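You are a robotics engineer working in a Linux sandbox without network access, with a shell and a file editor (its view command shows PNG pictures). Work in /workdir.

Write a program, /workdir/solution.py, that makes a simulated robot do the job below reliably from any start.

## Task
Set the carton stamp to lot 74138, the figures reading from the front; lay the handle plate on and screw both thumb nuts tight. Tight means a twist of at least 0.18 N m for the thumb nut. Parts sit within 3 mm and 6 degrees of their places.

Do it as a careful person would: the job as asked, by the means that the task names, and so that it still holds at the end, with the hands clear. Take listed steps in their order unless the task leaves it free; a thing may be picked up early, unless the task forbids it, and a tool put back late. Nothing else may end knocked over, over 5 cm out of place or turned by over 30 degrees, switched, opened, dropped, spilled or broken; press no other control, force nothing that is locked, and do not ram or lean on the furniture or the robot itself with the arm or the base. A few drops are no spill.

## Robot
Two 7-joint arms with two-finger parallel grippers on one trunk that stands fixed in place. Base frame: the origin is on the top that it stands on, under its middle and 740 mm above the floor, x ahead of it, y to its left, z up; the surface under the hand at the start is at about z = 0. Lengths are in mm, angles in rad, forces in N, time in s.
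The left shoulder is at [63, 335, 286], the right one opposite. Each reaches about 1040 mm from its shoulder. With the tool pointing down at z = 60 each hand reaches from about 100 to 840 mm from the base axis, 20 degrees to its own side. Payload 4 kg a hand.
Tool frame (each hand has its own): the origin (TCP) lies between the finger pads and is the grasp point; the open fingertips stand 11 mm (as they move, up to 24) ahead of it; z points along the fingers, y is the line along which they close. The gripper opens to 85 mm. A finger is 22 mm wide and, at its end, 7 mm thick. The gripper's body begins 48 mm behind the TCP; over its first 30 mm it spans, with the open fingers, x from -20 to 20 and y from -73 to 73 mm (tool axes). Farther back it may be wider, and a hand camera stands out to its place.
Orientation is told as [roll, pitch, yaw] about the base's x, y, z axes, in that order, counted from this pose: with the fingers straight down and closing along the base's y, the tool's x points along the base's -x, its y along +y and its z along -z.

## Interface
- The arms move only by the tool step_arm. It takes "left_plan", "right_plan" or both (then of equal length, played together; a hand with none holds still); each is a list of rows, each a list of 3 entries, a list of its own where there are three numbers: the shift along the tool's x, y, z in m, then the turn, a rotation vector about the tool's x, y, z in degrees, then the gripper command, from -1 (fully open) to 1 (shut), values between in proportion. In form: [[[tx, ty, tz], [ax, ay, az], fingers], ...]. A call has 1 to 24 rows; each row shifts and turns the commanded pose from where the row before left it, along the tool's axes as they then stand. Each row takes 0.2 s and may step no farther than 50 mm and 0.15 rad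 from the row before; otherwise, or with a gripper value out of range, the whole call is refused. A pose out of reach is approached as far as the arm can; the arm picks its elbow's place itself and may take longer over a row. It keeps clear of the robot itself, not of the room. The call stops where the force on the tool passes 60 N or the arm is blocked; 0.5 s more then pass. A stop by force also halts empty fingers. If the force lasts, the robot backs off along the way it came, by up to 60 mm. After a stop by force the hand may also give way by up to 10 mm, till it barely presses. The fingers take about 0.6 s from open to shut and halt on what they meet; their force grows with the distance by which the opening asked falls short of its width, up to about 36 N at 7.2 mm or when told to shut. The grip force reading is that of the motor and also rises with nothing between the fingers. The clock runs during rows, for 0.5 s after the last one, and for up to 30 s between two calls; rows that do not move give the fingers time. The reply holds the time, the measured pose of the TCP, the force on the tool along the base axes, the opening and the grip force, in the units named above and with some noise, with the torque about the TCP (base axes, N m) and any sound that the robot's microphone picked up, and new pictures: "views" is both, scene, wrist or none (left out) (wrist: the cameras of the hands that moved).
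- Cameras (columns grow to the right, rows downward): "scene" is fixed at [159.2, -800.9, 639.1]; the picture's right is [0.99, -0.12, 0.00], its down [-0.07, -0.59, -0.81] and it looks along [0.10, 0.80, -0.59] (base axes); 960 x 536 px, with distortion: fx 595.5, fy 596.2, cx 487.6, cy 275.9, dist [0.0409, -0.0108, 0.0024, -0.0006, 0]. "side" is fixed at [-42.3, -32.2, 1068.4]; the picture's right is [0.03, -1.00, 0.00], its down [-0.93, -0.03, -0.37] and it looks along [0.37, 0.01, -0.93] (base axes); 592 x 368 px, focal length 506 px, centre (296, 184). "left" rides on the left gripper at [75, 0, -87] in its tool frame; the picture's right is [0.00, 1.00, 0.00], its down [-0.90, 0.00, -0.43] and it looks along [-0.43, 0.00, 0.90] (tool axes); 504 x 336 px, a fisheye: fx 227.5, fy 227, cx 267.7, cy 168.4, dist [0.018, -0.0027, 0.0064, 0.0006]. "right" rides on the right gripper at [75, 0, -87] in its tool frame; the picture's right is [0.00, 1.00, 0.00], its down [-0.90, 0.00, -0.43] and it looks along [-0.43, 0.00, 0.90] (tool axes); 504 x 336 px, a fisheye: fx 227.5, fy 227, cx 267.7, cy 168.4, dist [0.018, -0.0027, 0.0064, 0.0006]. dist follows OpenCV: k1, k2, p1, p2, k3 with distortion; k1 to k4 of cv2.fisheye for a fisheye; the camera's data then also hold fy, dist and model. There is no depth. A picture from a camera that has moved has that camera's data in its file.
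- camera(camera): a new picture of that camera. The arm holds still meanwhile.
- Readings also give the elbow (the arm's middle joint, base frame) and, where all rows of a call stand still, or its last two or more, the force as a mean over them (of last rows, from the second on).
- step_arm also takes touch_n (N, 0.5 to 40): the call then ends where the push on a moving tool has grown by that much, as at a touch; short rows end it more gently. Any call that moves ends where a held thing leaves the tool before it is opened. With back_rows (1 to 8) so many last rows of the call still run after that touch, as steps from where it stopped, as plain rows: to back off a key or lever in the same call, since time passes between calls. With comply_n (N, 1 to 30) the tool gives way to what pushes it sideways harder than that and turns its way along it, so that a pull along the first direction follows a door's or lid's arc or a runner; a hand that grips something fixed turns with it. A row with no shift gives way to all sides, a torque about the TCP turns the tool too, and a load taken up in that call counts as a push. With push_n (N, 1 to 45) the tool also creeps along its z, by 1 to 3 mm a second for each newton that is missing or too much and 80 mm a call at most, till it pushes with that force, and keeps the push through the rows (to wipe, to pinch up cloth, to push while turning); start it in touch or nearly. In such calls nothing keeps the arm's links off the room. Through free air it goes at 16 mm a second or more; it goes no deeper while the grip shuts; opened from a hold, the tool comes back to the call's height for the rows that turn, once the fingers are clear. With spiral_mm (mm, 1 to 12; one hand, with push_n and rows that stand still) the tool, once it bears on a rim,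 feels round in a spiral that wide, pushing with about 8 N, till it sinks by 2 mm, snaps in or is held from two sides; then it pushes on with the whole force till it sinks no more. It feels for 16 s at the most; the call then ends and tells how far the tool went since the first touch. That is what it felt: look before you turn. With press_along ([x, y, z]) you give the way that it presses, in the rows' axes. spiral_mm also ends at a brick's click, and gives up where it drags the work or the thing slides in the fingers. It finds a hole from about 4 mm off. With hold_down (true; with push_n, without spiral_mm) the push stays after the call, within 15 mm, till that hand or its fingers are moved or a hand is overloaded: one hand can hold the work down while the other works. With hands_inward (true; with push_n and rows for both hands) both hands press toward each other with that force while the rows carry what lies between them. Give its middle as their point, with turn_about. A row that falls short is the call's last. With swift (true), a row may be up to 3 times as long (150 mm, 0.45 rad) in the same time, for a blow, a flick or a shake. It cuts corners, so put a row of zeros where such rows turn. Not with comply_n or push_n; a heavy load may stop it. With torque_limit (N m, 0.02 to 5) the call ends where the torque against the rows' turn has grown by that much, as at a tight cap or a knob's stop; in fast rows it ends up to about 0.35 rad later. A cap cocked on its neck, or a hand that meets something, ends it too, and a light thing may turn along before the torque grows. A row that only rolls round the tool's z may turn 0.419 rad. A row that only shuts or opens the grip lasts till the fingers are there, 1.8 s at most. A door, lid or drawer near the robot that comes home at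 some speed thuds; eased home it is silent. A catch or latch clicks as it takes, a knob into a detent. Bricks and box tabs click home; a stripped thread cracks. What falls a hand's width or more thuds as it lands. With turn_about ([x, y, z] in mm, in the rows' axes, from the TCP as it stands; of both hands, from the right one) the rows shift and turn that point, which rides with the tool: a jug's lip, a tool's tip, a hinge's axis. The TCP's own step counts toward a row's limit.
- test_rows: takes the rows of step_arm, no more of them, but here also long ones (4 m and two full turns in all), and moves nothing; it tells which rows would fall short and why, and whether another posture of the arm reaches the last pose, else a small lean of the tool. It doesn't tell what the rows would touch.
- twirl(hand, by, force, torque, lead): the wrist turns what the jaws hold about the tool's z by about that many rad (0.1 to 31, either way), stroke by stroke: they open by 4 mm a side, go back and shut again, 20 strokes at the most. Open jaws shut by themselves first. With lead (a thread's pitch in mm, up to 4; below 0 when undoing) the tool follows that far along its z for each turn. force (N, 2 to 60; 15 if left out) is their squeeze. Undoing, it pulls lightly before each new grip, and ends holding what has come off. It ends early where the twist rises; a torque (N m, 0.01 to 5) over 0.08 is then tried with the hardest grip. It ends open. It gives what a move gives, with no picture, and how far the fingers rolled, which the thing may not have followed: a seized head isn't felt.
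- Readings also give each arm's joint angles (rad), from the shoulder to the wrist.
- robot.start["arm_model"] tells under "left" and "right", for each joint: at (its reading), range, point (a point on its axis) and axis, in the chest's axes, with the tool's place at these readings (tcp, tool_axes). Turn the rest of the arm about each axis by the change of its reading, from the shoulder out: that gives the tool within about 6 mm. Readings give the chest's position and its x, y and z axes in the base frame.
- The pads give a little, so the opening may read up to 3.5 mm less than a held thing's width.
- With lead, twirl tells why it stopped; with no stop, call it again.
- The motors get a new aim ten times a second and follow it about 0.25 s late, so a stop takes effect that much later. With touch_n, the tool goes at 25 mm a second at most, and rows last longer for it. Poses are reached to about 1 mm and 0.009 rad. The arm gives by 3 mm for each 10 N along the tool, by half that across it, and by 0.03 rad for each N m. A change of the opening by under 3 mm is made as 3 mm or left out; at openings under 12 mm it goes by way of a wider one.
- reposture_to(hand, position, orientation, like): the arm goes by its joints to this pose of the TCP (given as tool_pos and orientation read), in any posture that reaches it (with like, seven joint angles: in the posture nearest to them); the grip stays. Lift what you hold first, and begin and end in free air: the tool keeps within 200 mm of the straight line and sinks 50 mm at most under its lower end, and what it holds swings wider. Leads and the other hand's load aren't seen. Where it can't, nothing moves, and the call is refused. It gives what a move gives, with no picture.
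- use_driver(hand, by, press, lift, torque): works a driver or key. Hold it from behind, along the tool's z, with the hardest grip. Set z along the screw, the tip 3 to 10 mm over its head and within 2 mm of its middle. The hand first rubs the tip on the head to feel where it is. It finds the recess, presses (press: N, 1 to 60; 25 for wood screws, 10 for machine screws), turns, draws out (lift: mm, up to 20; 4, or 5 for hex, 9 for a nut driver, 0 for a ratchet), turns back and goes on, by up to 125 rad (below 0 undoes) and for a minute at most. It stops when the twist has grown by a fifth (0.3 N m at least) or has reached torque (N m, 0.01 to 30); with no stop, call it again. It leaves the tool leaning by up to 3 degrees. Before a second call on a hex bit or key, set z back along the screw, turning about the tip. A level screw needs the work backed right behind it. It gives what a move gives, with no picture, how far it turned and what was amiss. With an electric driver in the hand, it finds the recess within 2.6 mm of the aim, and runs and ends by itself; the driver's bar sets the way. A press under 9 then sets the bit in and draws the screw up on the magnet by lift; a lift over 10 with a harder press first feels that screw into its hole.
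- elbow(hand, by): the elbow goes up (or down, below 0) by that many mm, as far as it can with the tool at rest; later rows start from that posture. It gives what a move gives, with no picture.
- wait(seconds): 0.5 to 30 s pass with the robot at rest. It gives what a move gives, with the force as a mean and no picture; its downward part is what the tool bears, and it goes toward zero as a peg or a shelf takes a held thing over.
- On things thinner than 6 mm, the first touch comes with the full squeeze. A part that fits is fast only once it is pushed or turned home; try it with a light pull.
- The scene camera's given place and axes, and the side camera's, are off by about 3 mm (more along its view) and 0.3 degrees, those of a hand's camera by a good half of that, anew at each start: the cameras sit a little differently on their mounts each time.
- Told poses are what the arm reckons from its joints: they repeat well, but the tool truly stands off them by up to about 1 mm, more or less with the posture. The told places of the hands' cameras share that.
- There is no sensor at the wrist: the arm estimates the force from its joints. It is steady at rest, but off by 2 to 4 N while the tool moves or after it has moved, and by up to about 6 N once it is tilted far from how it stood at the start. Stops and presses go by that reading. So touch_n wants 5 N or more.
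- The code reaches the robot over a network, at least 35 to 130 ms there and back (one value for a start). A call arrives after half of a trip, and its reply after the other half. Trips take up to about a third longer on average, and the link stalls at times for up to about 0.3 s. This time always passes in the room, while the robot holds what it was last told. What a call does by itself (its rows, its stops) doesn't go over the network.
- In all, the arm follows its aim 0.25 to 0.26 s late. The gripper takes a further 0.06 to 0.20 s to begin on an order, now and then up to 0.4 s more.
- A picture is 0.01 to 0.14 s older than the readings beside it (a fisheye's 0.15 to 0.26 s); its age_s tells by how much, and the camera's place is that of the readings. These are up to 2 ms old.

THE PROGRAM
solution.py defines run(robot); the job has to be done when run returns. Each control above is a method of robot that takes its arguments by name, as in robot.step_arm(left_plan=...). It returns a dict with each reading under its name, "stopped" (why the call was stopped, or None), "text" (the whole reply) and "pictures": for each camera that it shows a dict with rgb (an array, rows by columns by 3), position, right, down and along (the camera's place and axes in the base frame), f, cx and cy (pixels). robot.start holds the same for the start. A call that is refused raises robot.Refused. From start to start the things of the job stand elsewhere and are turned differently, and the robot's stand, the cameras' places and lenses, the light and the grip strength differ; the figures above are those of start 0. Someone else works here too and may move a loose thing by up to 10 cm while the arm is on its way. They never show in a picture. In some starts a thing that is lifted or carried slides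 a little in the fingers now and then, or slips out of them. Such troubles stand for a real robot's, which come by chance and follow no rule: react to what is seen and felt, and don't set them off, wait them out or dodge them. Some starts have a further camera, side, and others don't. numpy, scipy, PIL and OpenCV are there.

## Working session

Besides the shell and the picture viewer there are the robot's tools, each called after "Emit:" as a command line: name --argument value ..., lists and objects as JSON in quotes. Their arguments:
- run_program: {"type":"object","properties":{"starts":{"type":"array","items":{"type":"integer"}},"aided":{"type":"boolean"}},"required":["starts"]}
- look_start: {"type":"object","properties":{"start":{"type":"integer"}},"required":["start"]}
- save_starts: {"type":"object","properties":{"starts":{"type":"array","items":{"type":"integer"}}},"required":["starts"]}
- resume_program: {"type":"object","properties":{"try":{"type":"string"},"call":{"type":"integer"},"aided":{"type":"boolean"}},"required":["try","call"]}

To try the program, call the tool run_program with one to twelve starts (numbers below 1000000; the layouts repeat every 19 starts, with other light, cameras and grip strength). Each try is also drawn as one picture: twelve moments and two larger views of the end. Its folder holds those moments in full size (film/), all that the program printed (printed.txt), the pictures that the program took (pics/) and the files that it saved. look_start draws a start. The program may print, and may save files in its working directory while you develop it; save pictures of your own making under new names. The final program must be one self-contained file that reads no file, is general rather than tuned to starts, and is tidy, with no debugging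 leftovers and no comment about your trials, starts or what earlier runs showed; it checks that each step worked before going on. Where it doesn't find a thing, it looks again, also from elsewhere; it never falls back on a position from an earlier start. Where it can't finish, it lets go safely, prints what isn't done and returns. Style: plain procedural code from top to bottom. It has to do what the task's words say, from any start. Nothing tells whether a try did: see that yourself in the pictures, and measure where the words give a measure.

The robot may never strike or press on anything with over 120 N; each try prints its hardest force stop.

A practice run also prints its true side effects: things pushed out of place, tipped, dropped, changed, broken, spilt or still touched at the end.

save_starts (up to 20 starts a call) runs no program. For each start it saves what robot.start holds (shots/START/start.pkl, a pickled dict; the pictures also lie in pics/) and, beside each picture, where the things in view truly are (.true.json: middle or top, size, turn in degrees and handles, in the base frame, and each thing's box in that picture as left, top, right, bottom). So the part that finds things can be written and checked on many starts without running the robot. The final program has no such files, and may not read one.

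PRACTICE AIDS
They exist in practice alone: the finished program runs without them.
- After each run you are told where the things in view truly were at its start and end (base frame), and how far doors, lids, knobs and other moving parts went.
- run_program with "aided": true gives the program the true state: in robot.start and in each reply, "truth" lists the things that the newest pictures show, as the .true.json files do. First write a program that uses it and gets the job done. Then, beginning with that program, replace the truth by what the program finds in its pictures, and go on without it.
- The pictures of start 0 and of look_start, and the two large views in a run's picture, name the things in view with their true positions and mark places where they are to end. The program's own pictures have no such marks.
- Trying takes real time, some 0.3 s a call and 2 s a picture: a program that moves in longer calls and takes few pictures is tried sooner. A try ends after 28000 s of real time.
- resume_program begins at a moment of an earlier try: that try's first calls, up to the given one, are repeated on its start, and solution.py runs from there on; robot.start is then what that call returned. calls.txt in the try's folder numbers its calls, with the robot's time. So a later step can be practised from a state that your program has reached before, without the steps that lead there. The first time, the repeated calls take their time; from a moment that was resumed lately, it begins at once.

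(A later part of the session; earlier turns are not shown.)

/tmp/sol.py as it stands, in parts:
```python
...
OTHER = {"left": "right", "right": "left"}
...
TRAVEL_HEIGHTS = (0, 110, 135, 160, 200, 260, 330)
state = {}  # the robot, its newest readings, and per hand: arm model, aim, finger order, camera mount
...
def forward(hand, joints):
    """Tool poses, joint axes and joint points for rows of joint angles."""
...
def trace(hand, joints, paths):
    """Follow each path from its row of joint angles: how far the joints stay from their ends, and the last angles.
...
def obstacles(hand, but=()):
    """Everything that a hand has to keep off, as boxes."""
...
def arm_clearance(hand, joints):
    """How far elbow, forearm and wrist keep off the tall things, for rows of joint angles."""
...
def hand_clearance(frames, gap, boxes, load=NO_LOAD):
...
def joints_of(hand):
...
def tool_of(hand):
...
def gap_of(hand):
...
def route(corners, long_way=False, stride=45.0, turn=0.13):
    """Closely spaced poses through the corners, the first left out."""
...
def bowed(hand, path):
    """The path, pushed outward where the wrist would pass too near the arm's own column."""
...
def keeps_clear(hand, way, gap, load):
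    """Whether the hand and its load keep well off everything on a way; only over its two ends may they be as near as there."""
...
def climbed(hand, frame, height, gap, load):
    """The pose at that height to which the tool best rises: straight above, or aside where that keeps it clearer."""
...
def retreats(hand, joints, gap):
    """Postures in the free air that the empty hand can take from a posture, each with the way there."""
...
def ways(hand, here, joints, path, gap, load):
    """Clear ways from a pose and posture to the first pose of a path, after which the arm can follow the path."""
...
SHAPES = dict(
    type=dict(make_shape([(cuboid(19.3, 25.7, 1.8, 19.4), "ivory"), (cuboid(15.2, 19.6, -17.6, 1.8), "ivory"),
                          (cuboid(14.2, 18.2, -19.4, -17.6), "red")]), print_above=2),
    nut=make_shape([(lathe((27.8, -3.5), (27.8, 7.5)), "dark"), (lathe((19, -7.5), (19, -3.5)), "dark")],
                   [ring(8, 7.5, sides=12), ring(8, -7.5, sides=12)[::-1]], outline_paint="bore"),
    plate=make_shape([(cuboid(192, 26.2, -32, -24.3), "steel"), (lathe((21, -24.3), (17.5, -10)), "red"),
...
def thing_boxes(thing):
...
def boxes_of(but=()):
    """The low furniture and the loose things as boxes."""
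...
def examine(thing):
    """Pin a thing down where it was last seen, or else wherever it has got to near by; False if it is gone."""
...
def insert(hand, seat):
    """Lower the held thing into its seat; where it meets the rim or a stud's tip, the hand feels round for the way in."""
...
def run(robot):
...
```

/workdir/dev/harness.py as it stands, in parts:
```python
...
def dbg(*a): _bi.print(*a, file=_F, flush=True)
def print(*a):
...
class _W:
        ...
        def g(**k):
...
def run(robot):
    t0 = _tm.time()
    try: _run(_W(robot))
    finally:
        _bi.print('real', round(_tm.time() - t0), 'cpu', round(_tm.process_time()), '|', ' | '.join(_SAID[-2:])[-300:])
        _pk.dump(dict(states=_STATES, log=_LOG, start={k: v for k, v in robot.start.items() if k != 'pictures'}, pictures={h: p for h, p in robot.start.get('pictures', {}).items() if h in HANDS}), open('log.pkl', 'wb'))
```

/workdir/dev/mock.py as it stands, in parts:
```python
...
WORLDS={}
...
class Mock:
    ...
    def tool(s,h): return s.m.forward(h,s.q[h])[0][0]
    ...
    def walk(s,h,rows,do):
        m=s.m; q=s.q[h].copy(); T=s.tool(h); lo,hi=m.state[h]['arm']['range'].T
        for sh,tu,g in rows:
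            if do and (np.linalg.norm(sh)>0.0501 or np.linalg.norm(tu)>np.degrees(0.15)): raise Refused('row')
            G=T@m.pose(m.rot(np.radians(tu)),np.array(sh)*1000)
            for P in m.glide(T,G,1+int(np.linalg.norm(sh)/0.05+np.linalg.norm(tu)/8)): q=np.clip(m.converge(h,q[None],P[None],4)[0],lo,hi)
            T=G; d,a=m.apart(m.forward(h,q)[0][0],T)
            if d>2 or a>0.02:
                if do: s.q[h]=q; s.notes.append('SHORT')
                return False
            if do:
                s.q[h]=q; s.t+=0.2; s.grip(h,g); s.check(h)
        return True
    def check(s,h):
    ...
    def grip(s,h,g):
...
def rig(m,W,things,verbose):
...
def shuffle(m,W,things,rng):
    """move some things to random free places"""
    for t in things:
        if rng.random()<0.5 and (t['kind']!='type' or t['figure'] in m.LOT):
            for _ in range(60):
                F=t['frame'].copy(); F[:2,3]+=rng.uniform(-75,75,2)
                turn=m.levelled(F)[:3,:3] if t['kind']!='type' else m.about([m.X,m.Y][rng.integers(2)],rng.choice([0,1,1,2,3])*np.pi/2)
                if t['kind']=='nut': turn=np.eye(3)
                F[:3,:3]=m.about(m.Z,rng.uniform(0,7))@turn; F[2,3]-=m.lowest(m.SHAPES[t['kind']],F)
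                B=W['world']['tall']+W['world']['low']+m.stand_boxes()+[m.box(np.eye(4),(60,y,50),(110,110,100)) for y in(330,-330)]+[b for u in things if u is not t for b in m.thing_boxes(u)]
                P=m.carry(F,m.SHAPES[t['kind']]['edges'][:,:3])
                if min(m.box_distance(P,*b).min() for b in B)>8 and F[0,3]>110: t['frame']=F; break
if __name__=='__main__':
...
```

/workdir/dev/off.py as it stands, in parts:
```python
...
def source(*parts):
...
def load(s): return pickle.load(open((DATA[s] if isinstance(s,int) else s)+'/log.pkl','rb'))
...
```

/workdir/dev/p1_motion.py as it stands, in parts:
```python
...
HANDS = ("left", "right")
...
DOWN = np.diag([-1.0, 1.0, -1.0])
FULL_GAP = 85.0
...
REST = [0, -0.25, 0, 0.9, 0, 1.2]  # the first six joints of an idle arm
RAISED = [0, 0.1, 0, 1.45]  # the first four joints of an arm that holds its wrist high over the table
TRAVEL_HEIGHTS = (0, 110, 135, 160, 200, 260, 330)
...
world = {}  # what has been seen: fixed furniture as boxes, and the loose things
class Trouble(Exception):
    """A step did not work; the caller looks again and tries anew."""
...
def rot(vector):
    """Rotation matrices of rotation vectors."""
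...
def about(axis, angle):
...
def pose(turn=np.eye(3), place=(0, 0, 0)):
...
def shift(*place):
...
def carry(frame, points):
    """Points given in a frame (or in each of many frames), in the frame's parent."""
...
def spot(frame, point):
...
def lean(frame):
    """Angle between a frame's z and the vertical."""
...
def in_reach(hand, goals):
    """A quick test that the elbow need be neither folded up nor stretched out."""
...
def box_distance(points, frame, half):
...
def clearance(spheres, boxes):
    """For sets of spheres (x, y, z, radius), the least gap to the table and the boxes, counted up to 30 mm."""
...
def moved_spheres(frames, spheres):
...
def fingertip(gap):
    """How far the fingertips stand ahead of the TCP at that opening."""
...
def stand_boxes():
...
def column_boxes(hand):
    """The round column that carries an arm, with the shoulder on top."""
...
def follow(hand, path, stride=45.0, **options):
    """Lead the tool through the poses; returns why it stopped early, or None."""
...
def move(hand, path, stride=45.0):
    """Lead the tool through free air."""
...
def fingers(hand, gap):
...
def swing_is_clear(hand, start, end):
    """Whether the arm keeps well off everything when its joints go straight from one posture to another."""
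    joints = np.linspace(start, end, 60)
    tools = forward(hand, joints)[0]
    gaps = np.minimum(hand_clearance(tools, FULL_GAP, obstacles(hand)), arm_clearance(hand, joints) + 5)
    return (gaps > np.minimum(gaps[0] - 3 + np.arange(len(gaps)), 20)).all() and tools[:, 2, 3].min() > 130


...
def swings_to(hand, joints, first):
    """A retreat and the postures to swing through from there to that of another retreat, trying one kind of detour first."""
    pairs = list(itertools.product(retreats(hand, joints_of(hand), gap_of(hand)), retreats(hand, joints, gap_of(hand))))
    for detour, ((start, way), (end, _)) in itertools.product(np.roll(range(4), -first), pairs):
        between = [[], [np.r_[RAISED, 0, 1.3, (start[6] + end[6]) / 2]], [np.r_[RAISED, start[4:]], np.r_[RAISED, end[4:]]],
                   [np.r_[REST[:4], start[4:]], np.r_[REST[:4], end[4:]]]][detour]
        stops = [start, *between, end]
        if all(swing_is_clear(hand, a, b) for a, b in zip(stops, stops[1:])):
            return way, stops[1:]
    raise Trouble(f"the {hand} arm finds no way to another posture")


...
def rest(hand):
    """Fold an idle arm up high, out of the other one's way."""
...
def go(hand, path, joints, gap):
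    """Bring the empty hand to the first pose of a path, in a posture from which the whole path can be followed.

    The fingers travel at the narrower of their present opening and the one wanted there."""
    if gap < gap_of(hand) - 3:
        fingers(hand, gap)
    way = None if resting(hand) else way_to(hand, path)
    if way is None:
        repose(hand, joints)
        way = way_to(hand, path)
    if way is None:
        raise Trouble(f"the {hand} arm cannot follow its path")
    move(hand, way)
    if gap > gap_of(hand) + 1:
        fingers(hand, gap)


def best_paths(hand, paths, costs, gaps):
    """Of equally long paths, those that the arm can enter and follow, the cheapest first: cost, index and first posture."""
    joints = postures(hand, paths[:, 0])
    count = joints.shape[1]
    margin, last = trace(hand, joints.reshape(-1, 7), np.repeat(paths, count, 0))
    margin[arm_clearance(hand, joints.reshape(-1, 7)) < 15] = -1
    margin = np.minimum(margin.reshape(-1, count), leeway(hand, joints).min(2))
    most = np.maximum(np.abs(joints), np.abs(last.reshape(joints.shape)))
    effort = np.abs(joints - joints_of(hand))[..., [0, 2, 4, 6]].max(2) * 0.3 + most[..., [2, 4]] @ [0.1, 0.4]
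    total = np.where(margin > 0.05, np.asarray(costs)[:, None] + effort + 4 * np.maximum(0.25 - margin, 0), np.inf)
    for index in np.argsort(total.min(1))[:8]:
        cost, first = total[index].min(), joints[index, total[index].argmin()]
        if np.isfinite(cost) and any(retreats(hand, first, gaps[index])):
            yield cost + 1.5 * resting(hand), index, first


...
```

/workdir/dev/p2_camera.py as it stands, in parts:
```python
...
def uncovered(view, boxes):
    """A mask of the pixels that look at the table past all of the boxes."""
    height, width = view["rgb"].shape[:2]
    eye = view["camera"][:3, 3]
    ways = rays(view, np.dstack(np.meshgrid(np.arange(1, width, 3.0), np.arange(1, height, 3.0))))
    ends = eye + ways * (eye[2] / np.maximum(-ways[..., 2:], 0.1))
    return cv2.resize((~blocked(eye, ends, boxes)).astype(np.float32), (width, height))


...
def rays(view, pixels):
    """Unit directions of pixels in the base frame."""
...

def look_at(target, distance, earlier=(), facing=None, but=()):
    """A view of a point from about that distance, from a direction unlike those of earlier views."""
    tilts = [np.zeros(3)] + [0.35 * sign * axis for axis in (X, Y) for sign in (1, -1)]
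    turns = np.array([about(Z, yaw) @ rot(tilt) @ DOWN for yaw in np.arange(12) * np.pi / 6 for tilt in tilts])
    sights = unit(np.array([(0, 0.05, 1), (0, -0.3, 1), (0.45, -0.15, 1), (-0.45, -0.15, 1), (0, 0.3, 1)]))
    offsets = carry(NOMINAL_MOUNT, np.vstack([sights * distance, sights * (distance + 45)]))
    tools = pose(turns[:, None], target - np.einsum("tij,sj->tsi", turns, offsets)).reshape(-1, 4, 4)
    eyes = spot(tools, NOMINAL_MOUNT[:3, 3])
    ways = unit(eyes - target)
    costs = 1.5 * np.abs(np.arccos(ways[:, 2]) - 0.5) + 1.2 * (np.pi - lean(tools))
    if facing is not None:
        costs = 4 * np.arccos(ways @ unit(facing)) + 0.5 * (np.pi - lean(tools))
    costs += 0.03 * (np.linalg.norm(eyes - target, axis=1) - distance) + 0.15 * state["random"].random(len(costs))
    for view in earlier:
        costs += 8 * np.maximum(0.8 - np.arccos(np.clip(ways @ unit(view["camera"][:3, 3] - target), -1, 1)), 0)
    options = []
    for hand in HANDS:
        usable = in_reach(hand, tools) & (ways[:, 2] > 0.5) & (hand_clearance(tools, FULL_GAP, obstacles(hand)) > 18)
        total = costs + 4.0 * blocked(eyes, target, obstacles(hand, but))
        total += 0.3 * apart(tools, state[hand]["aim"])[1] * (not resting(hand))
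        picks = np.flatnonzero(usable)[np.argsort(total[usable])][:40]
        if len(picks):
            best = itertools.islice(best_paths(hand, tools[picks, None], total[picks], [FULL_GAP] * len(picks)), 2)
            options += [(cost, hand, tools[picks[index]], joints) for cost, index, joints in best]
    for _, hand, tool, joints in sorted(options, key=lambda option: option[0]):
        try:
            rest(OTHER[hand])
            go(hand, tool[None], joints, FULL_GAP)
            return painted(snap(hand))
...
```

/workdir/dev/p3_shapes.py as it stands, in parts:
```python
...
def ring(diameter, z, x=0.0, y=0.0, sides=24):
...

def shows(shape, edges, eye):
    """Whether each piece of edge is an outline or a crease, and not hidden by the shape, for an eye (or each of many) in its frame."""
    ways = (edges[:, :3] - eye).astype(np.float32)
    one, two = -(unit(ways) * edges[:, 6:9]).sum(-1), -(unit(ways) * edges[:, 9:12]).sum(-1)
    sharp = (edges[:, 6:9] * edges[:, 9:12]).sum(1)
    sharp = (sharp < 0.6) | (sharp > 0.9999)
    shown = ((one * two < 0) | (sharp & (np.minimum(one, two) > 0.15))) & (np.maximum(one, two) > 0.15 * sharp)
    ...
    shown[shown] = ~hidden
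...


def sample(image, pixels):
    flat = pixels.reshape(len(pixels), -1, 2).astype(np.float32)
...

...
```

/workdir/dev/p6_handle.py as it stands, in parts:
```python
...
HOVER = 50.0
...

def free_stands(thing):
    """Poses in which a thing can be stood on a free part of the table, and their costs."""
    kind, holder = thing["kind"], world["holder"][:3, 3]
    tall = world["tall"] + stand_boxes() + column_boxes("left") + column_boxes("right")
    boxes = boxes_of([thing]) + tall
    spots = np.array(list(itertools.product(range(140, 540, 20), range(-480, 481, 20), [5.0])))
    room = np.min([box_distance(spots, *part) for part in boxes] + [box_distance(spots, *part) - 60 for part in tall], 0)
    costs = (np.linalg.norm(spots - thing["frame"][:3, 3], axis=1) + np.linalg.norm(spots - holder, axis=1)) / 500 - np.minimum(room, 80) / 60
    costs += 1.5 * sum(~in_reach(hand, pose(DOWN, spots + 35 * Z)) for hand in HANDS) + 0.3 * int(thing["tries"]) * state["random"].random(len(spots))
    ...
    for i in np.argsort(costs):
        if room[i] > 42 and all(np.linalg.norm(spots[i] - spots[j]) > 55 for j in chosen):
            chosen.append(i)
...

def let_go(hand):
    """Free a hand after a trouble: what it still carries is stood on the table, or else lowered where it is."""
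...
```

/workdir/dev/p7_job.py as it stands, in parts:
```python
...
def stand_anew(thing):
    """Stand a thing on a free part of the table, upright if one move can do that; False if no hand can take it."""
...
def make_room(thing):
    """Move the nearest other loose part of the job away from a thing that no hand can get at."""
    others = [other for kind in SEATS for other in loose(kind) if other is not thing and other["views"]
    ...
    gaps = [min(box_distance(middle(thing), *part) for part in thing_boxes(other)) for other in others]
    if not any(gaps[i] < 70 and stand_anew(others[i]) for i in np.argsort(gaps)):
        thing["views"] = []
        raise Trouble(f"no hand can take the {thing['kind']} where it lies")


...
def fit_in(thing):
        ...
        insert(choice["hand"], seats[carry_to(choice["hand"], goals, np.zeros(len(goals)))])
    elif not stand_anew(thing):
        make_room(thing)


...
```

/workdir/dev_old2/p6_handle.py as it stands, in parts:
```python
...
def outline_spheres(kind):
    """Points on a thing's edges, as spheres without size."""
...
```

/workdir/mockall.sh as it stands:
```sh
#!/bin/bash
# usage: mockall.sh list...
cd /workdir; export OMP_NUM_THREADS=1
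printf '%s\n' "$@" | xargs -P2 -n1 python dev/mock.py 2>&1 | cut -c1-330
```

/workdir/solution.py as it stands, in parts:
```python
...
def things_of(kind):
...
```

View /workdir/v1.png

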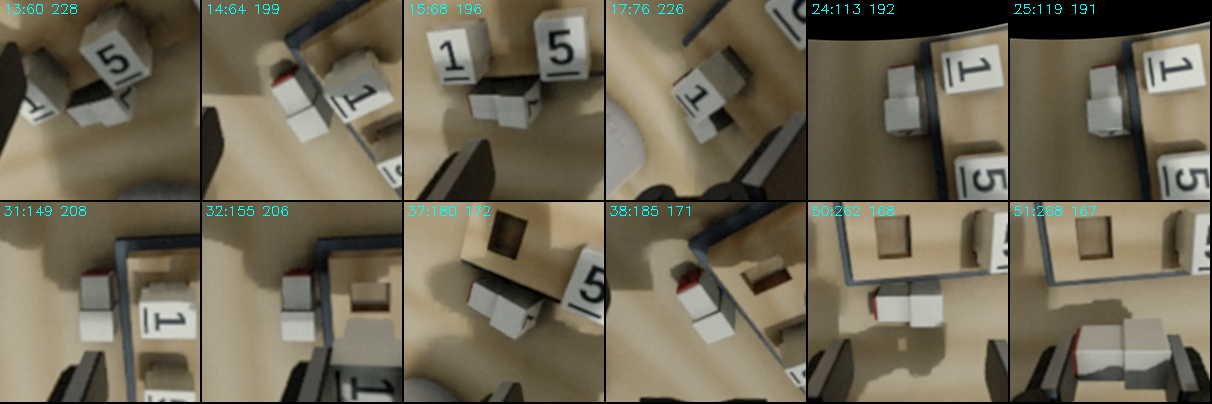

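```bash
cd /workdir; cat > /tmp/t20.py <<'E'
import sys; sys.path.insert(0,'dev')
from mock import *
s,seed=(list(map(int,sys.argv[1].split(':')))+[0])[:2]
m=source(); W=WORLDS[s]; things=copy.deepcopy(W['things'])
if seed: shuffle(m,W,things,np.random.default_rng(seed*100+s))
R=rig(m,W,things,False)
sw=m.swings_to; n=[0]
def stop():
    n[0]+=1
    if n[0]>=int(sys.argv[2]): sys.stdout.flush(); os._exit(0)
def swings_to(hand,joints,first):
    try: return sw(hand,joints,first)
    except m.Trouble:
        a=list(m.retreats(hand,m.joints_of(hand),m.gap_of(hand))); b=list(m.retreats(hand,joints,m.gap_of(hand)))
        print('NOSWING',hand,m.joints_of(hand),joints,m.gap_of(hand),len(a),len(b),m.forward(hand,joints)[0][0,:3,2:].T, 'other',m.joints_of(m.OTHER[hand]))
        for q,w in b:
            J=np.linspace(a[0][0],q,60); T=m.forward(hand,J)[0]
            print('  ',q,T[-1,:3,3],m.hand_clearance(T,85,m.obstacles(hand)).min().round(1),m.arm_clearance(hand,J).min().round(1),T[:,2,3].min().round())
        stop(); raise
m.swings_to=swings_to
go=m.go
def go2(hand,path,joints,gap):
    try: go(hand,path,joints,gap)
    except m.Trouble as e:
        if 'cannot follow' in str(e):
            print('NOFOLLOW',hand,'now',m.joints_of(hand),m.tool_of(hand)[:3,3],'want',joints,path[0][:3,2:].T,len(path),gap)
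            here=m.state[hand]['aim']
            way=np.concatenate([[here],m.route([here,path[0]])])
            mg,q=m.trace(hand,m.joints_of(hand)[None],way[None]); print('  direct clear',m.keeps_clear(hand,way,m.gap_of(hand),m.NO_LOAD),mg,q)
            print('  path from there',m.trace(hand,q,m.route(path)[None]),'from planned',m.trace(hand,joints[None],m.route(path)[None]),m.trace(hand,joints[None],path[None]))
            print('  ways',len(list(m.ways(hand,here,m.joints_of(hand),path,m.gap_of(hand),m.NO_LOAD))))
            stop()
        raise
m.go=go2
m.run(R)
E
export OMP_NUM_THREADS=1; (python /tmp/t20.py 6 1; python /tmp/t20.py 17 2;  python /tmp/t20.py 8 1) > /tmp/a.txt 2>&1 & (python /tmp/t20.py 4 2; python /tmp/t20.py 14 1;python /tmp/t20.py 0 1) > /tmp/b.txt 2>&1; wait; cat /tmp/a.txt /tmp/b.txt
```

```text
NOSWING left [-0.   -0.25 -0.    0.9   0.    1.2   1.5 ] [ 1.41  1.19  0.37  0.7   2.98 -1.78 -2.75] 39.3 1 1 [[   0.      0.5    -0.87]
 [ 240.01 -181.14   81.34]] other [ 0.   -0.25  0.    0.9   0.    1.2  -1.29]
   [ 1.39  1.12  0.35  0.58  3.02 -1.97 -2.6 ] [ 240.01 -181.13  170.  ] 8.7 30.0 170.0
NOFOLLOW right now [ 0.82  0.67 -0.03  1.34  0.02  1.13 -0.33] [425.98  75.57 170.  ] want [ 0.86  0.58 -0.03  1.69  0.02  0.88 -0.38] [[  0.     0.    -1.  ]
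 [356.7   35.57 129.25]] 1 85.0
  direct clear False [0.5] [[ 0.86  0.58 -0.04  1.69  0.02  0.88 -0.39]]
  path from there (array([0.5]), array([[ 0.86,  0.58, -0.04,  1.69,  0.02,  0.88, -0.39]])) from planned (array([0.5]), array([[ 0.86,  0.58, -0.03,  1.69,  0.02,  0.88, -0.38]])) (array([0.5]), array([[ 0.86,  0.58, -0.03,  1.69,  0.02,  0.88, -0.38]]))
  ways 0
NOFOLLOW right now [ 0.82  0.67 -0.03  1.34  0.02  1.13 -0.33] [425.98  75.57 170.  ] want [ 0.86  0.59 -0.03  1.69  0.02  0.86 -0.39] [[  0.     0.    -1.  ]
 [356.7   35.57 122.75]] 1 85.0
  direct clear False [0.5] [[ 0.86  0.59 -0.04  1.69  0.03  0.86 -0.39]]
  path from there (array([0.5]), array([[ 0.86,  0.59, -0.04,  1.69,  0.03,  0.86, -0.39]])) from planned (array([0.5]), array([[ 0.86,  0.59, -0.03,  1.69,  0.02,  0.86, -0.39]])) (array([0.5]), array([[ 0.86,  0.59, -0.03,  1.69,  0.02,  0.86, -0.39]]))
  ways 0
NOFOLLOW right now [ 0.67  0.53 -0.04  1.61  0.02  1.   -0.19] [427.18 -25.08 170.  ] want [ 0.69  0.45 -0.04  1.93  0.03  0.77 -0.23] [[  0.     0.    -1.  ]
 [357.9  -65.08 129.25]] 1 85.0
  direct clear False [0.5] [[ 0.69  0.45 -0.04  1.93  0.03  0.77 -0.23]]
  path from there (array([0.5]), array([[ 0.69,  0.45, -0.04,  1.93,  0.03,  0.77, -0.23]])) from planned (array([0.5]), array([[ 0.69,  0.45, -0.04,  1.93,  0.03,  0.77, -0.23]])) (array([0.5]), array([[ 0.69,  0.45, -0.04,  1.93,  0.03,  0.77, -0.23]]))
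  ways 0
NOFOLLOW left now [ 0.89  0.39  0.06  1.86 -0.03  0.9  -1.35] [326.25  24.75 169.99] want [ 1.08  0.44  0.04  1.94 -0.03  0.76 -1.55] [[  0.     0.    -1.  ]
 [256.97 -15.25 129.25]] 1 85.0
  direct clear False [0.5] [[ 1.07  0.44  0.03  1.94 -0.02  0.76 -1.55]]
  path from there (array([0.5]), array([[ 1.07,  0.44,  0.03,  1.94, -0.02,  0.76, -1.55]])) from planned (array([0.5]), array([[ 1.08,  0.44,  0.04,  1.94, -0.03,  0.76, -1.55]])) (array([0.5]), array([[ 1.08,  0.44,  0.04,  1.94, -0.03,  0.76, -1.55]]))
  ways 0
NOFOLLOW left now [ 0.89  0.39  0.05  1.86 -0.03  0.9  -1.35] [326.25  24.75 170.  ] want [ 1.08  0.45  0.04  1.95 -0.03  0.74 -1.55] [[  0.     0.    -1.  ]
 [256.97 -15.25 123.2 ]] 1 85.0
  direct clear False [0.5] [[ 1.07  0.45  0.03  1.94 -0.02  0.74 -1.55]]
  path from there (array([0.5]), array([[ 1.07,  0.45,  0.03,  1.94, -0.02,  0.74, -1.55]])) from planned (array([0.5]), array([[ 1.08,  0.45,  0.04,  1.95, -0.03,  0.74, -1.55]])) (array([0.5]), array([[ 1.08,  0.45,  0.04,  1.95, -0.03,  0.74, -1.55]]))
  ways 0
NOFOLLOW left now [ 1.12  0.49  0.05  1.69 -0.03  0.97  2.53] [269.82 -75.14 170.  ] want [ 1.03  0.69  0.03  1.49 -0.02  0.97  2.68] [[   0.      0.     -1.  ]
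 [ 339.11 -115.14  122.75]] 1 85.0
  direct clear False [0.38] [[ 1.03  0.69  0.03  1.49 -0.03  0.97  2.68]]
  path from there (array([0.38]), array([[ 1.03,  0.69,  0.03,  1.49, -0.03,  0.97,  2.68]])) from planned (array([0.38]), array([[ 1.03,  0.69,  0.03,  1.49, -0.02,  0.97,  2.68]])) (array([0.38]), array([[ 1.03,  0.69,  0.03,  1.49, -0.02,  0.97,  2.68]]))
  ways 0
NOFOLLOW right now [ 0.6   0.48 -0.03  1.7   0.02  0.96 -1.16] [426.08 -65.76 170.  ] want [ 0.77  0.49 -0.04  1.84  0.03  0.8  -1.34] [[  0.     0.    -1.  ]
 [356.8  -25.76 129.25]] 1 85.0
  direct clear False [0.5] [[ 0.76  0.49 -0.05  1.84  0.03  0.8  -1.35]]
  path from there (array([0.5]), array([[ 0.76,  0.49, -0.05,  1.84,  0.03,  0.8 , -1.35]])) from planned (array([0.5]), array([[ 0.77,  0.49, -0.04,  1.84,  0.03,  0.8 , -1.34]])) (array([0.5]), array([[ 0.77,  0.49, -0.04,  1.84,  0.03,  0.8 , -1.34]]))
  ways 0
```

```bash
cd /workdir; python - <<'E'
s=open('/tmp/t20.py').read()
s=s.replace("            stop()\n        raise","""            for height in m.TRAVEL_HEIGHTS[1:4]:
                up,over=(m.climbed(hand,e,height,85,m.NO_LOAD) for e in (here,path[0]))
                across=m.bowed(hand,np.concatenate([[up],m.route([up,over])])); way=np.concatenate([[here],m.route([here,up]),across[1:],m.route([over,path[0]])])
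                print(height,up[:3,3],over[:3,3],m.hand_clearance(m.route(way,stride=10),85,m.obstacles(hand)).round())
            print(m.gap_of(hand), m.state[hand]['load'].shape)
            stop()
        raise""")
open('/tmp/t20.py','w').write(s)
E
python /tmp/t20.py 17 1
```

```text
NOFOLLOW right now [ 0.82  0.67 -0.03  1.34  0.02  1.13 -0.33] [425.98  75.57 170.  ] want [ 0.86  0.58 -0.03  1.69  0.02  0.88 -0.38] [[  0.     0.    -1.  ]
 [356.7   35.57 129.25]] 1 85.0
  direct clear False [0.5] [[ 0.86  0.58 -0.04  1.69  0.02  0.88 -0.39]]
  path from there (array([0.5]), array([[ 0.86,  0.58, -0.04,  1.69,  0.02,  0.88, -0.39]])) from planned (array([0.5]), array([[ 0.86,  0.58, -0.03,  1.69,  0.02,  0.88, -0.38]])) (array([0.5]), array([[ 0.86,  0.58, -0.03,  1.69,  0.02,  0.88, -0.38]]))
  ways 0
110 [425.98  75.57 170.  ] [356.7   35.57 129.25] [30. 30. 30. 30. 30. 30. 30. 28. 24. 22.]
135 [425.98  75.57 170.  ] [356.7   35.57 135.  ] [30. 30. 30. 30. 30. 30. 30. 30. 27. 25. 22.]
160 [425.98  75.57 170.  ] [356.7   35.57 160.  ] [30. 30. 30. 30. 30. 30. 30. 30. 30. 30. 30. 30. 26. 22.]
41.8 (0, 4)
```

```bash
cd /workdir; python - <<'E'
def sub(path, old, new):
    s=open(path).read(); assert s.count(old)==1,(path,old,s.count(old)); open(path,'w').write(s.replace(old,new))
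p='dev/p1_motion.py'
sub(p,'''    The fingers travel at the narrower of their present opening and the one wanted there."""
    if gap < gap_of(hand) - 3:
        fingers(hand, gap)
''','''    The fingers take the opening that is wanted there before they set out, unless they lack the room for it."""
    roomy = hand_clearance(state[hand]["aim"][None], gap, obstacles(hand))[0] > 10
    if gap < gap_of(hand) - 3 or roomy and gap > gap_of(hand) + 3:
        fingers(hand, gap)
''')
sub(p,'''        if np.isfinite(cost) and any(retreats(hand, first, gaps[index])):
''','''        if np.isfinite(cost) and can_enter(hand, first, gaps[index]):
''')
sub(p,'''def swings_to(''','''def can_enter(hand, joints, gap):
    """Whether the arm can come down into a posture from high above the table."""
    return any(swing_is_clear(hand, np.r_[high[:4], end[4:]], end) for end, _ in retreats(hand, joints, gap) for high in (RAISED, REST))


def swings_to(''')
p='dev/p2_camera.py'
sub(p,'''    tilts = [np.zeros(3)] + [0.35 * sign * axis for axis in (X, Y) for sign in (1, -1)]
    turns = np.array([about(Z, yaw) @ rot(tilt) @ DOWN for yaw in np.arange(12) * np.pi / 6 for tilt in tilts])
''','')
sub(p,'''pose(turns[:, None], target - np.einsum("tij,sj->tsi", turns, offsets))''','''pose(DOWNWARD[:, None], target - np.einsum("tij,sj->tsi", DOWNWARD, offsets))''')
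sub(p,'''DISC = ''','''DOWNWARD = np.array([about(Z, yaw) @ rot(0.35 * tilt) @ DOWN for yaw in np.arange(12) * np.pi / 6 for tilt in (0 * Z, X, -X, Y, -Y)])
DISC = ''')
sub(p,'''        usable = in_reach(hand, tools) & (ways[:, 2] > 0.5) & (hand_clearance(tools, FULL_GAP, obstacles(hand)) > 18)
''','''        usable = in_reach(hand, tools) & (ways[:, 2] > 0.5)
        for gap in (FULL_GAP, 40):
            usable[usable] = hand_clearance(tools[usable], gap, obstacles(hand)) > 18 if usable.any() else False
''')
s=open(p).read(); a=s.index('def look_at'); s=s[:a]+s[a:].replace('ways','bearings'); s=s.replace('''    ways = rays(view, np.dstack(np.meshgrid(np.arange(1, width, 3.0), np.arange(1, height, 3.0))))
    ends = eye + ways * (eye[2] / np.maximum(-ways[..., 2:], 0.1))''','''    sights = rays(view, np.dstack(np.meshgrid(np.arange(1, width, 3.0), np.arange(1, height, 3.0))))
    ends = eye + sights * (eye[2] / np.maximum(-sights[..., 2:], 0.1))'''); open(p,'w').write(s)
p='dev/p3_shapes.py'
s=open(p).read(); a=s.index('def shows('); b=s.index('def sample('); s=s[:a]+s[a:b].replace('ways','sights')+s[b:]; open(p,'w').write(s)
p='dev/p6_handle.py'
sub(p,'''def free_stands(thing):
    """Poses in which a thing can be stood on a free part of the table, and their costs."""
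    kind, holder = thing["kind"], world["holder"][:3, 3]
    tall = world["tall"] + stand_boxes() + column_boxes("left") + column_boxes("right")
    boxes = boxes_of([thing]) + tall
    spots = np.array(list(itertools.product(range(140, 540, 20), range(-480, 481, 20), [5.0])))
    room = np.min([box_distance(spots, *part) for part in boxes] + [box_distance(spots, *part) - 60 for part in tall], 0)
''','''def upright_boxes():
    return world["tall"] + stand_boxes() + column_boxes("left") + column_boxes("right")


def room_at(spots, thing):
    """How much room a hand would have round a thing at each spot; it needs more beside what is tall."""
    return np.min([box_distance(spots, *part) for part in boxes_of([thing])] + [box_distance(spots, *part) - 60 for part in upright_boxes()], 0)


def free_stands(thing):
    """Poses in which a thing can be stood on a free part of the table, and their costs."""
    kind, holder, boxes = thing["kind"], world["holder"][:3, 3], boxes_of([thing]) + upright_boxes()
    spots = np.array(list(itertools.product(range(140, 540, 20), range(-480, 481, 20), [5.0])))
    room = room_at(spots, thing)
''')
sub(p,'if room[i] > 42 and','if room[i] > 36 and')
sub(p,'''def let_go(''','''def slide_clear(thing):
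    """Draw a thing toward more room with the shut fingertips pressed on its top; False if that cannot be done."""
    points = carry(thing["frame"], SHAPES[thing["kind"]]["patches"][:, :3])
    top = points[points[:, 2] > points[:, 2].max() - 1.5].mean(0)
    slides = np.vstack([ring(span, 0, sides=16) for span in (60, 120)])
    swept = pose(place=np.linspace(0.15, 1, 6)[:, None, None] * slides + 2 * Z) @ thing["frame"]
    slides = slides[clearance(moved_spheres(swept, outline_spheres(thing["kind"])), boxes_of([thing]) + upright_boxes()).min(0) > 0]
    gains = room_at(thing["frame"][:3, 3] + slides, thing).clip(max=60) + 8 * state["random"].random(len(slides))
    tools = pose(DOWNWARD, top) @ shift(0, 0, -fingertip(0))
    for slide, hand in itertools.product(slides[np.argsort(-gains)[:5]], HANDS):
        paths = pose(place=[HOVER * Z, 20 * Z, 0 * Z, slide / 3, 2 * slide / 3, slide, slide + HOVER * Z]) @ tools[:, None]
        paths = paths[(hand_clearance(paths, 0, obstacles(hand, [thing])) > 2).all(1) & in_reach(hand, paths).all(1)]
        for _, index, joints in best_paths(hand, paths, np.pi - lean(paths[:, 0]), np.zeros(len(paths))) if len(paths) else ():
            dbg("slide", hand, thing["frame"][:3, 3], slide, paths[index, 2])
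            rest(OTHER[hand])
            go(hand, paths[index], joints, 0)
            thing["views"], world["views"] = [], []
            move(hand, [shift(0, 0, 10) @ paths[index, 2]])
            if follow(hand, [shift(0, 0, -6) @ paths[index, 2]], 3, touch_n=6):
                pressed = shift(0, 0, -1.5) @ state[hand]["aim"]
                follow(hand, [pressed, shift(*slide) @ pressed], 5, touch_n=20)
                thing.update(frame=shift(*slide) @ thing["frame"], tries=min(thing["tries"], 1))
            move(hand, [shift(0, 0, HOVER) @ state[hand]["aim"]], 20)
            return True
    return False


def let_go(''')
p='dev/p7_job.py'
sub(p,'''    """Move the nearest other loose part of the job away from a thing that no hand can get at."""''','''    """Move the nearest other loose part of the job away from a thing that no hand can get at; False if there is none."""''')
sub(p,'''    if not any(gaps[i] < 70 and stand_anew(others[i]) for i in np.argsort(gaps)):
        thing["views"] = []
        raise Trouble(f"no hand can take the {thing['kind']} where it lies")
''','''    return any(gaps[i] < 70 and stand_anew(others[i]) for i in np.argsort(gaps))
''')
sub(p,'''    elif not stand_anew(thing):
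        make_room(thing)
''','''    elif not (thing["tries"] < 3 and stand_anew(thing) or make_room(thing) or thing["tries"] >= 1 and slide_clear(thing)):
        thing["views"] = []
        raise Trouble(f"no hand can take the {thing['kind']} where it lies")
''')
p='dev/mock.py'
sub(p,'''                s.q[h]=q; s.t+=0.2; s.grip(h,g); s.check(h)
''','''                was=s.tool(h); s.q[h]=q; s.t+=0.2; s.grip(h,g)
                if s.gap[h]<2:
                    tip=m.spot(s.tool(h),(0,0,24.7)); old=m.spot(was,(0,0,24.7))
                    near=[t for t in s.things if min(m.box_distance(tip,*b) for b in m.thing_boxes(t))<0.7]
                    if near and min(m.box_distance(old,*b) for b in m.thing_boxes(near[0]))>=0.7: s.touched=True; return False
                    if near: near[0]['frame'][:2,3]+=(tip-old)[:2]; s.notes.append('slid'); continue
                s.check(h)
''')
E
grep -n "ways" dev/p*.py | cut -c1-120; time ./mockall.sh 9 6 4 12
```

```text
dev/p1_motion.py:506:def ways(hand, here, joints, path, gap, load):
dev/p1_motion.py:507:    """Clear ways from a pose and posture to the first pose of a path, after which the arm can foll
dev/p1_motion.py:519:    clear = ways(hand, state[hand]["aim"], joints_of(hand), path, gap_of(hand), state[hand]["load"]
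dev/p6_handle.py:137:    way = next(ways(hand, *journey), None)
9 ran done 8 sim804 cpu30 sw14 no hand can take the type where it lies | slid x14
6 ran done 8 sim954 cpu49 sw11 the left arm finds no way to another posture x3 | slid x8
4 ran done 8 sim1008 cpu63 sw27 the right arm finds no way to another posture x5 | a type is missing; looking over the table agai
12 ran done 8 sim914 cpu48 sw12 
real	1m39.093s
user	3m11.779s
sys	0m0.907s
```

```bash
cd /workdir; python - <<'E'
s=open('/tmp/t20.py').read()
s=s.replace("        stop(); raise","""        for (p,_),(q,_) in list(itertools.product(a,b))[:3]:
            for high in (m.RAISED,m.REST):
                st=[p,np.r_[high[:4],p[4:]],np.r_[high[:4],q[4:]],q]; o=[]
                for u,v in zip(st,st[1:]):
                    J=np.linspace(u,v,60); T=m.forward(hand,J)[0]; g=m.hand_clearance(T,85,m.obstacles(hand)); o.append((g.min().round(),T[g.argmin(),:3,3].round(),m.arm_clearance(hand,J).min().round(),T[:,2,3].min().round()))
                print('    ',*[' '.join(map(str,x))+' |' for x in o])
        print([ (b[0][:3,3],b[1]) for b in m.world['tall']][2:])
        stop(); raise""").replace("from mock import *","from mock import *\nimport itertools")
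open('/tmp/t20.py','w').write(s)
E
export OMP_NUM_THREADS=1; python /tmp/t20.py 6 1 > /tmp/a.txt 2>&1 & python /tmp/t20.py 4 1 > /tmp/b.txt 2>&1; wait; cat /tmp/a.txt /tmp/b.txt
```

```text
NOSWING left [-0.   -0.25 -0.    0.9   0.    1.2   1.5 ] [ 1.41  1.19  0.37  0.7   2.98 -1.78 -2.75] 39.3 1 1 [[   0.      0.5    -0.87]
 [ 240.01 -181.14   81.34]] other [ 0.   -0.25  0.    0.9   0.    1.2  -0.97]
   [ 1.39  1.12  0.35  0.58  3.02 -1.97 -2.6 ] [ 240.01 -181.13  170.  ] 8.7 30.0 170.0
     30.0 [443. 329. 859.] 30.0 425.0 | -20.0 [673. 424. 566.] 30.0 420.0 | 30.0 [302. 295. 425.] 30.0 170.0 |
     30.0 [443. 329. 859.] 30.0 859.0 | -20.0 [ 419.  423. 1055.] 30.0 677.0 | 30.0 [299. 295. 677.] 30.0 170.0 |
[(array([790.,   0., 500.]), array([  50., 1500., 1500.])), (array([  0., 485., 500.]), array([1500.,   50., 1500.]))]
NOSWING right [ 1.39  0.39  0.26  2.29  2.93 -0.49  1.13] [ 0.97  0.79 -0.5   1.79  1.36  0.7   1.26] 39.3 0 5 [[  0.43   0.25  -0.87]
 [321.42 189.27  81.14]] other [ 0.   -0.25  0.    0.9   0.    1.2  -2.  ]
Traceback (most recent call last):
  File "/tmp/t20.py", line 13, in swings_to
    try: return sw(hand,joints,first)
                ~~^^^^^^^^^^^^^^^^^^^
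  File "/tmp/sol.py", line 480, in swings_to
    raise Trouble(f"the {hand} arm finds no way to another posture")
sol.Trouble: the right arm finds no way to another posture

During handling of the above exception, another exception occurred:

Traceback (most recent call last):
  File "/tmp/t20.py", line 48, in <module>
    m.run(R)
    ~~~~~^^^
  File "/tmp/sol.py", line 2006, in run
    while steps and keep_at(*steps[0][1:]):
                    ~~~~~~~^^^^^^^^^^^^^^^
  File "/tmp/sol.py", line 1993, in keep_at
    if step():
       ~~~~^^
  File "/tmp/sol.py", line 2002, in <lambda>
    steps = [(f"set the types to {LOT}", lambda: fit_next("type"), 45), ("lay the handle plate on", lambda: fit_next("plate"), 16),
                                                 ~~~~~~~~^^^^^^^^
  File "/tmp/sol.py", line 1910, in fit_next
    fit_in(thing)
    ~~~~~~^^^^^^^
  File "/tmp/sol.py", line 1898, in fit_in
    elif not (thing["tries"] < 3 and stand_anew(thing) or make_room(thing) or thing["tries"] >= 1 and slide_clear(thing)):
                                     ~~~~~~~~~~^^^^^^^
  File "/tmp/sol.py", line 1827, in stand_anew
    take(thing, choice)
    ~~~~^^^^^^^^^^^^^^^
  File "/tmp/sol.py", line 1646, in take
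    hand, tool = choice["hand"], reach_round(thing, choice)
                                 ~~~~~~~~~~~^^^^^^^^^^^^^^^
  File "/tmp/sol.py", line 1626, in reach_round
    go(hand, choice["path"], choice["joints"], choice["opening"])
    ~~^^^^^^^^^^^^^^^^^^^^^^^^^^^^^^^^^^^^^^^^^^^^^^^^^^^^^^^^^^^
  File "/tmp/t20.py", line 31, in go2
    try: go(hand,path,joints,gap)
         ~~^^^^^^^^^^^^^^^^^^^^^^
  File "/tmp/sol.py", line 532, in go
    repose(hand, joints)
    ~~~~~~^^^^^^^^^^^^^^
  File "/tmp/sol.py", line 486, in repose
    way, stops = swings_to(hand, joints, first)
                 ~~~~~~~~~^^^^^^^^^^^^^^^^^^^^^
  File "/tmp/t20.py", line 18, in swings_to
    J=np.linspace(a[0][0],q,60); T=m.forward(hand,J)[0]
                  ~^^^
IndexError: list index out of range
```

```bash
cd /workdir; python - <<'E'
def sub(path, old, new):
    s=open(path).read(); assert s.count(old)==1,(path,old,s.count(old)); open(path,'w').write(s.replace(old,new))
p='dev/p1_motion.py'
sub(p,'RAISED = [0, 0.1, 0, 1.45]','RAISED = [0.35, 0.1, 0, 1.45]')
sub(p,'and tools[:, 2, 3].min() > 130','and tools[:, 2, 3].min() > min(tools[0, 2, 3] - 1, 130)')
sub(p,'''    pairs = list(itertools.product(retreats(hand, joints_of(hand), gap_of(hand)), retreats(hand, joints, gap_of(hand))))
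''','''    starts = list(retreats(hand, joints_of(hand), gap_of(hand))) or [(joints_of(hand), state[hand]["aim"][None])]
    pairs = list(itertools.product(starts, retreats(hand, joints, gap_of(hand))))
''')
E
cat > /tmp/batch.sh <<'E'
cd /workdir; L=""; for k in $1; do for s in 0 1 2 3 4 5 6 7 8 9 10 11 12 14 15 17 18; do L="$L $s:$k"; done; done; ./mockall.sh $L
E
chmod +x /tmp/batch.sh; time /tmp/batch.sh 1
```

```text
0:1 ran done 8 sim878 cpu37 sw24 
1:1 ran done 8 sim970 cpu49 sw29 
3:1 ran done 8 sim925 cpu49 sw15 
2:1 ran done 8 sim1004 cpu75 sw24 HIT-8.3@[401. 482. 330.]
4:1 ran done 8 sim949 cpu44 sw30 
5:1 ran done 8 sim1036 cpu69 sw23 
6:1 ran done 8 sim985 cpu49 sw19 
7:1 ran done 8 sim901 cpu39 sw25 
8:1 ran done 8 sim815 cpu34 sw6 
9:1 ran done 8 sim857 cpu34 sw16 
10:1 ran done 8 sim879 cpu33 sw23 
11:1 ran done 8 sim826 cpu34 sw10 
12:1 ran done 8 sim897 cpu47 sw12 
14:1 ran done 8 sim936 cpu47 sw15 
15:1 ran done 8 sim1016 cpu55 sw23 
17:1 ran done 8 sim814 cpu34 sw20 
18:1 ran done 8 sim924 cpu49 sw15 
real	6m57.101s
user	13m0.114s
sys	0m5.818s
```

```bash
cd /workdir; sed -i 's/if rng.random()<0.5 and/if rng.random()<0.75 and/; s/for b in B)>8 and F\[0,3\]>110/for b in B)>2 and F[0,3]>120 and min(np.hypot(F[0,3]-60,abs(F[1,3])-330),999)>105/' dev/mock.py; grep -n "rng.random\|>120" dev/mock.py | cut -c1-160; cp -r dev /tmp/devsnap 2>/dev/null; (nohup /tmp/batch.sh "2 3 4" > /tmp/batch2.txt 2>&1 &); grep -n "no hand can" -B3 runs/013_start9/debug.txt | cut -c1-150; sed -n 186,196p runs/013_start9/calls.txt; tail -5 runs/013_start9/calls.txt; grep -n "twirl" runs/013_start9/debug.txt | cut -c1-420 | tail -6; cat build.sh
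```

```text
105:        if rng.random()<0.75 and (t['kind']!='type' or t['figure'] in m.LOT):
113:                if min(m.box_distance(P,*b).min() for b in B)>2 and F[0,3]>120 and min(np.hypot(F[0,3]-60,abs(F[1,3])-330),999)>105: t['frame']=F; break
190-    agree type [296.72 -19.14  26.5 ] 0.0 [0.42 0.66]
191-    agree type [296.72 -19.14  26.5 ] 0.0 [0.46 0.53]
192-figure 1 [0.93 0.67 1.16]
193:>> no hand can take the type where it lies
186 298.6 s step_arm
187 301.4 s reposture_to
188 304.0 s reposture_to
189 306.1 s step_arm
190 313.0 s reposture_to
191 313.2 s test_rows
192 314.4 s step_arm
193 315.6 s wait
194 315.8 s camera
195 316.9 s step_arm
196 319.1 s step_arm
569 1389.0 s step_arm
570 1390.2 s wait
571 1390.5 s camera
572 1395.7 s reposture_to
573 1398.5 s reposture_to
442:   [426] t=783.2 twirl l {'by': 17.718582566246432, 'torque': 0.3, 'lead': np.float64(1.25)} p=[298.3, 61.6, 83.0] o=[-0.011, -0.005, -1.555] gap=41.3 g=0.2 F=[1.4, -2.9, 1.0] fingers rolled: 13.439 strokes: 5 [ 0.07  0.88 -1.22  2.08  1.03  0.99  2.85]
494:   [477] t=1085.7 twirl l {'by': 17.718582566246432, 'torque': 0.3, 'lead': np.float64(1.25)} p=[298.7, -99.5, 85.8] o=[-0.006, 0.0, -1.478] gap=40.2 g=0.1 F=[0.5, -0.8, 2.3] fingers rolled: 13.788 strokes: 5 [ 0.48  0.97 -1.05  1.63  0.92  1.11  2.83]
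496:   [479] t=1160.5 twirl l {'by': 17.718582566246432, 'torque': 0.3, 'lead': np.float64(1.25)} p=[298.2, -99.9, 82.9] o=[-0.002, -0.002, -1.478] gap=38.6 g=0.0 F=[-1.1, -1.4, 1.0] fingers rolled: 15.708 strokes: 6 [ 0.49  0.97 -1.05  1.63  0.93  1.11  2.82]
523:   [502] t=1233.9 twirl l {'by': 18.0, 'torque': 0.3, 'lead': np.float64(1.25)} p=[298.8, -100.6, 82.8] o=[0.012, -0.005, -0.675] gap=40.2 g=0.0 F=[2.8, -1.3, 0.9] fingers rolled: 8.988 strokes: 5 stopped: the twist at the wrist rose to the torque asked for [ 0.58  0.88 -0.86  1.63  0.78  1.01  2.11]
553:   [529] t=1313.8 twirl l {'by': 18.0, 'torque': 0.3, 'lead': np.float64(1.25)} p=[298.1, 59.9, 81.8] o=[0.005, 0.003, 0.59] gap=39.8 g=0.0 F=[0.7, -1.4, 2.5] fingers rolled: 4.59 strokes: 5 stopped: it turns too hard, or the strokes slip, at about 0.27 N m [ 0.37  0.59 -0.66  2.08  0.58  0.66  1.13]
576:   [552] t=1363.4 twirl l {'by': 18.0, 'torque': 0.3, 'lead': np.float64(1.25)} p=[297.8, -99.5, 81.6] o=[0.0, 0.002, 1.655] gap=41.0 g=0.0 F=[0.9, -0.5, 0.3] fingers rolled: 0.035 strokes: 2 stopped: the twist at the wrist rose to the torque asked for [ 0.81  0.73 -0.41  1.65  0.37  0.83  0.12]
#!/bin/sh
cd /workdir && cat dev/p[0-9]*.py dev/harness.py > solution.py && python3 -m pyflakes solution.py 2>/dev/null | head; python3 -c "import ast;ast.parse(open('/workdir/solution.py').read())"
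```

```bash
cd /workdir; grep -n "twirl" runs/013_start9/calls.txt | tail -2; python - <<'E'
import pickle
D=pickle.load(open('/workdir/runs/013_start9/log.pkl','rb'))
print([(s['why'][:12],s['call'],s['readings']['time']) for s in D['states']])
E
cat > dev/resume.py <<'E'


def _resume(robot, folder, call):
    D = _pk.load(open(f'/workdir/runs/{folder}/log.pkl', 'rb'))
    S = [s for s in D['states'] if s['call'] == call][0]
    state.update(robot=robot, readings=robot.start, random=np.random.default_rng(0), surveys=0)
    world.update(S['world']); state.update(S['hands']); world.setdefault('moved', False)
    for t in world['things']:
        t['views'] = [None] * len(t['views'])
    dbg('time', robot.start['time'], S['readings']['time'], joints_of('left') - S['readings']['left_joint angles'], joints_of('right') - S['readings']['right_joint angles'])
def _near(kind, *p):
    return min(things_of(kind), key=lambda t: np.linalg.norm(t['frame'][:2, 3] - p))
E
cat > mkres.sh <<'E'
#!/bin/sh
# usage: mkres.sh test.py -- builds a solution.py that resumes from a saved state
cd /workdir && cat dev/p[0-9]*.py dev/harness.py dev/resume.py $1 > solution.py && python3 -c "import ast;ast.parse(open('/workdir/solution.py').read())"
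E
chmod +x mkres.sh; sed -i 's/^    def slim(v): return {k: v\[k\] for k in (.hand.,.tool.,.gap.,.camera.)}/    def slim(v): return v and {k: v[k] for k in ("hand","tool","gap","camera")}/' dev/harness.py
sed -i "s/_bi.print('real', round(_tm.time() - t0), 'cpu', round(_tm.process_time()),/_bi.print('real', round(_tm.time() - t0), 'cpu', round(_tm.process_time()), 'MB', __import__('resource').getrusage(0).ru_maxrss \/\/ 1024,/" dev/harness.py; grep -n "slim(v):\|'real'" dev/harness.py | cut -c1-200
```

```text
529:529 1313.8 s twirl
552:552 1363.4 s twirl
[('step', 76, 118.4), ('step', 108, 150.5), ('step', 144, 196.3), ('step', 176, 280.8), ('no hand can ', 176, 280.8), ('step', 185, 294.2), ('step', 219, 352.2), ('step', 252, 404.0), ('step', 286, 452.3), ('step', 316, 504.1), ('step', 348, 544.2), ('step', 348, 544.2), ('step', 380, 590.2), ('step', 380, 590.2), ('step', 416, 643.8), ('step', 437, 796.2), ('step', 469, 1014.8), ('step', 494, 1178.3), ('step', 494, 1178.3), ('step', 571, 1390.2), ('The stamp is', 573, 1398.5)]
16:    def slim(v): return v and {k: v[k] for k in ("hand","tool","gap","camera")}
57:        _bi.print('real', round(_tm.time() - t0), 'cpu', round(_tm.process_time()), 'MB', __import__('resource').getrusage(0).ru_maxrss // 1024, '|', ' | '.join(_SAID[-2:])[-300:])
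```

```bash
cd /workdir; cat > /tmp/r1.py <<'E'
def _run(robot):
    _resume(robot, '013_start9', 176)
    t = _near('type', 204, 302); examine(t); t['tries'] = 1
    for _ in range(2):
        dbg('SLID', slide_clear(t)); dbg('EXPECT', t['frame'][:3, 3]); dbg('SEEN', examine(t), t['frame'])
    t = _near('nut', 257, -253); examine(t)
    dbg('SLID', slide_clear(t)); dbg('EXPECT', t['frame'][:3, 3]); dbg('SEEN', examine(t), t['frame'])
    t = _near('type', 412, 246); examine(t)
    dbg('SLID', slide_clear(t)); dbg('EXPECT', t['frame'][:3, 3]); dbg('SEEN', examine(t), t['frame'])
E
./mkres.sh /tmp/r1.py
```

```text
(no output)
```

Emit:
resume_program --try "013_start9" --call 176 --aided true

```text
start 9: the program ran to its end; ended at 556 s after 187 calls; force stops 0; side effects: none; picture: runs/014_start9/film.png
truly, at the start (base frame, mm): figure seven type middle [204.0, 302.0, 13.0], turned 1.0 degrees; figure four type middle [412.0, 246.0, 13.0], turned -86.0 degrees; figure one type middle [244.0, 309.0, 31.0], turned -88.0 degrees; figure three type middle [248.0, 209.0, 31.0], turned -88.0 degrees; figure eight type middle [249.0, 160.0, 31.0], turned -88.0 degrees; handle plate middle [332.0, -353.0, 50.0], turned 86.0 degrees; thumb nut middle [257.0, -253.0, 16.0], turned -92.0 degrees; thumb nut middle [365.0, -208.0, 16.0], turned 3.0 degrees; type holder middle [298.0, -20.0, 41.0], turned -90.0 degrees; stamp leaflet middle [550.0, -96.0, 133.0], turned -81.0 degrees; setting cradle middle [298.0, -20.0, 12.0], turned -90.0 degrees; figure zero type middle [314.0, 312.0, 31.0], turned -88.0 degrees; figure two type middle [319.0, 162.0, 31.0], turned -88.0 degrees; figure five type middle [246.0, 259.0, 31.0], turned -88.0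 degrees; type rack middle [282.0, 236.0, 11.0], turned -88.0 degrees; stamp parts board middle [307.0, -311.0, 9.0], turned -85.0 degrees
truly, at the end (base frame, mm): figure seven type middle [202.0, 308.0, 13.0], turned -3.0 degrees; figure four type middle [446.0, 282.0, 13.0], turned -87.0 degrees; figure one type middle [297.0, -19.0, 27.0], turned -90.0 degrees; figure three type middle [298.0, -40.0, 27.0], turned -90.0 degrees; figure eight type middle [298.0, -62.0, 27.0], turned -90.0 degrees; handle plate middle [332.0, -353.0, 50.0], turned 86.0 degrees; thumb nut middle [245.0, -256.0, 16.0], turned -90.0 degrees; thumb nut middle [365.0, -208.0, 16.0], turned 3.0 degrees; figure zero type middle [314.0, 312.0, 31.0], turned -88.0 degrees; type rack middle [282.0, 235.0, 11.0], turned -88.0 degrees; figure two type middle [319.0, 162.0, 31.0], turned -88.0 degrees; figure five type middle [246.0, 259.0, 31.0], turned -88.0 degrees; type holder middle [298.0, -20.0, 41.0], turned -90.0 degrees; setting cradle middle [298.0, -20.0, 12.0], turned -90.0 degrees; stamp leaflet middle [550.0, -96.0, 133.0], turned -81.0 degrees
real 417 cpu 53 MB 239 |
```

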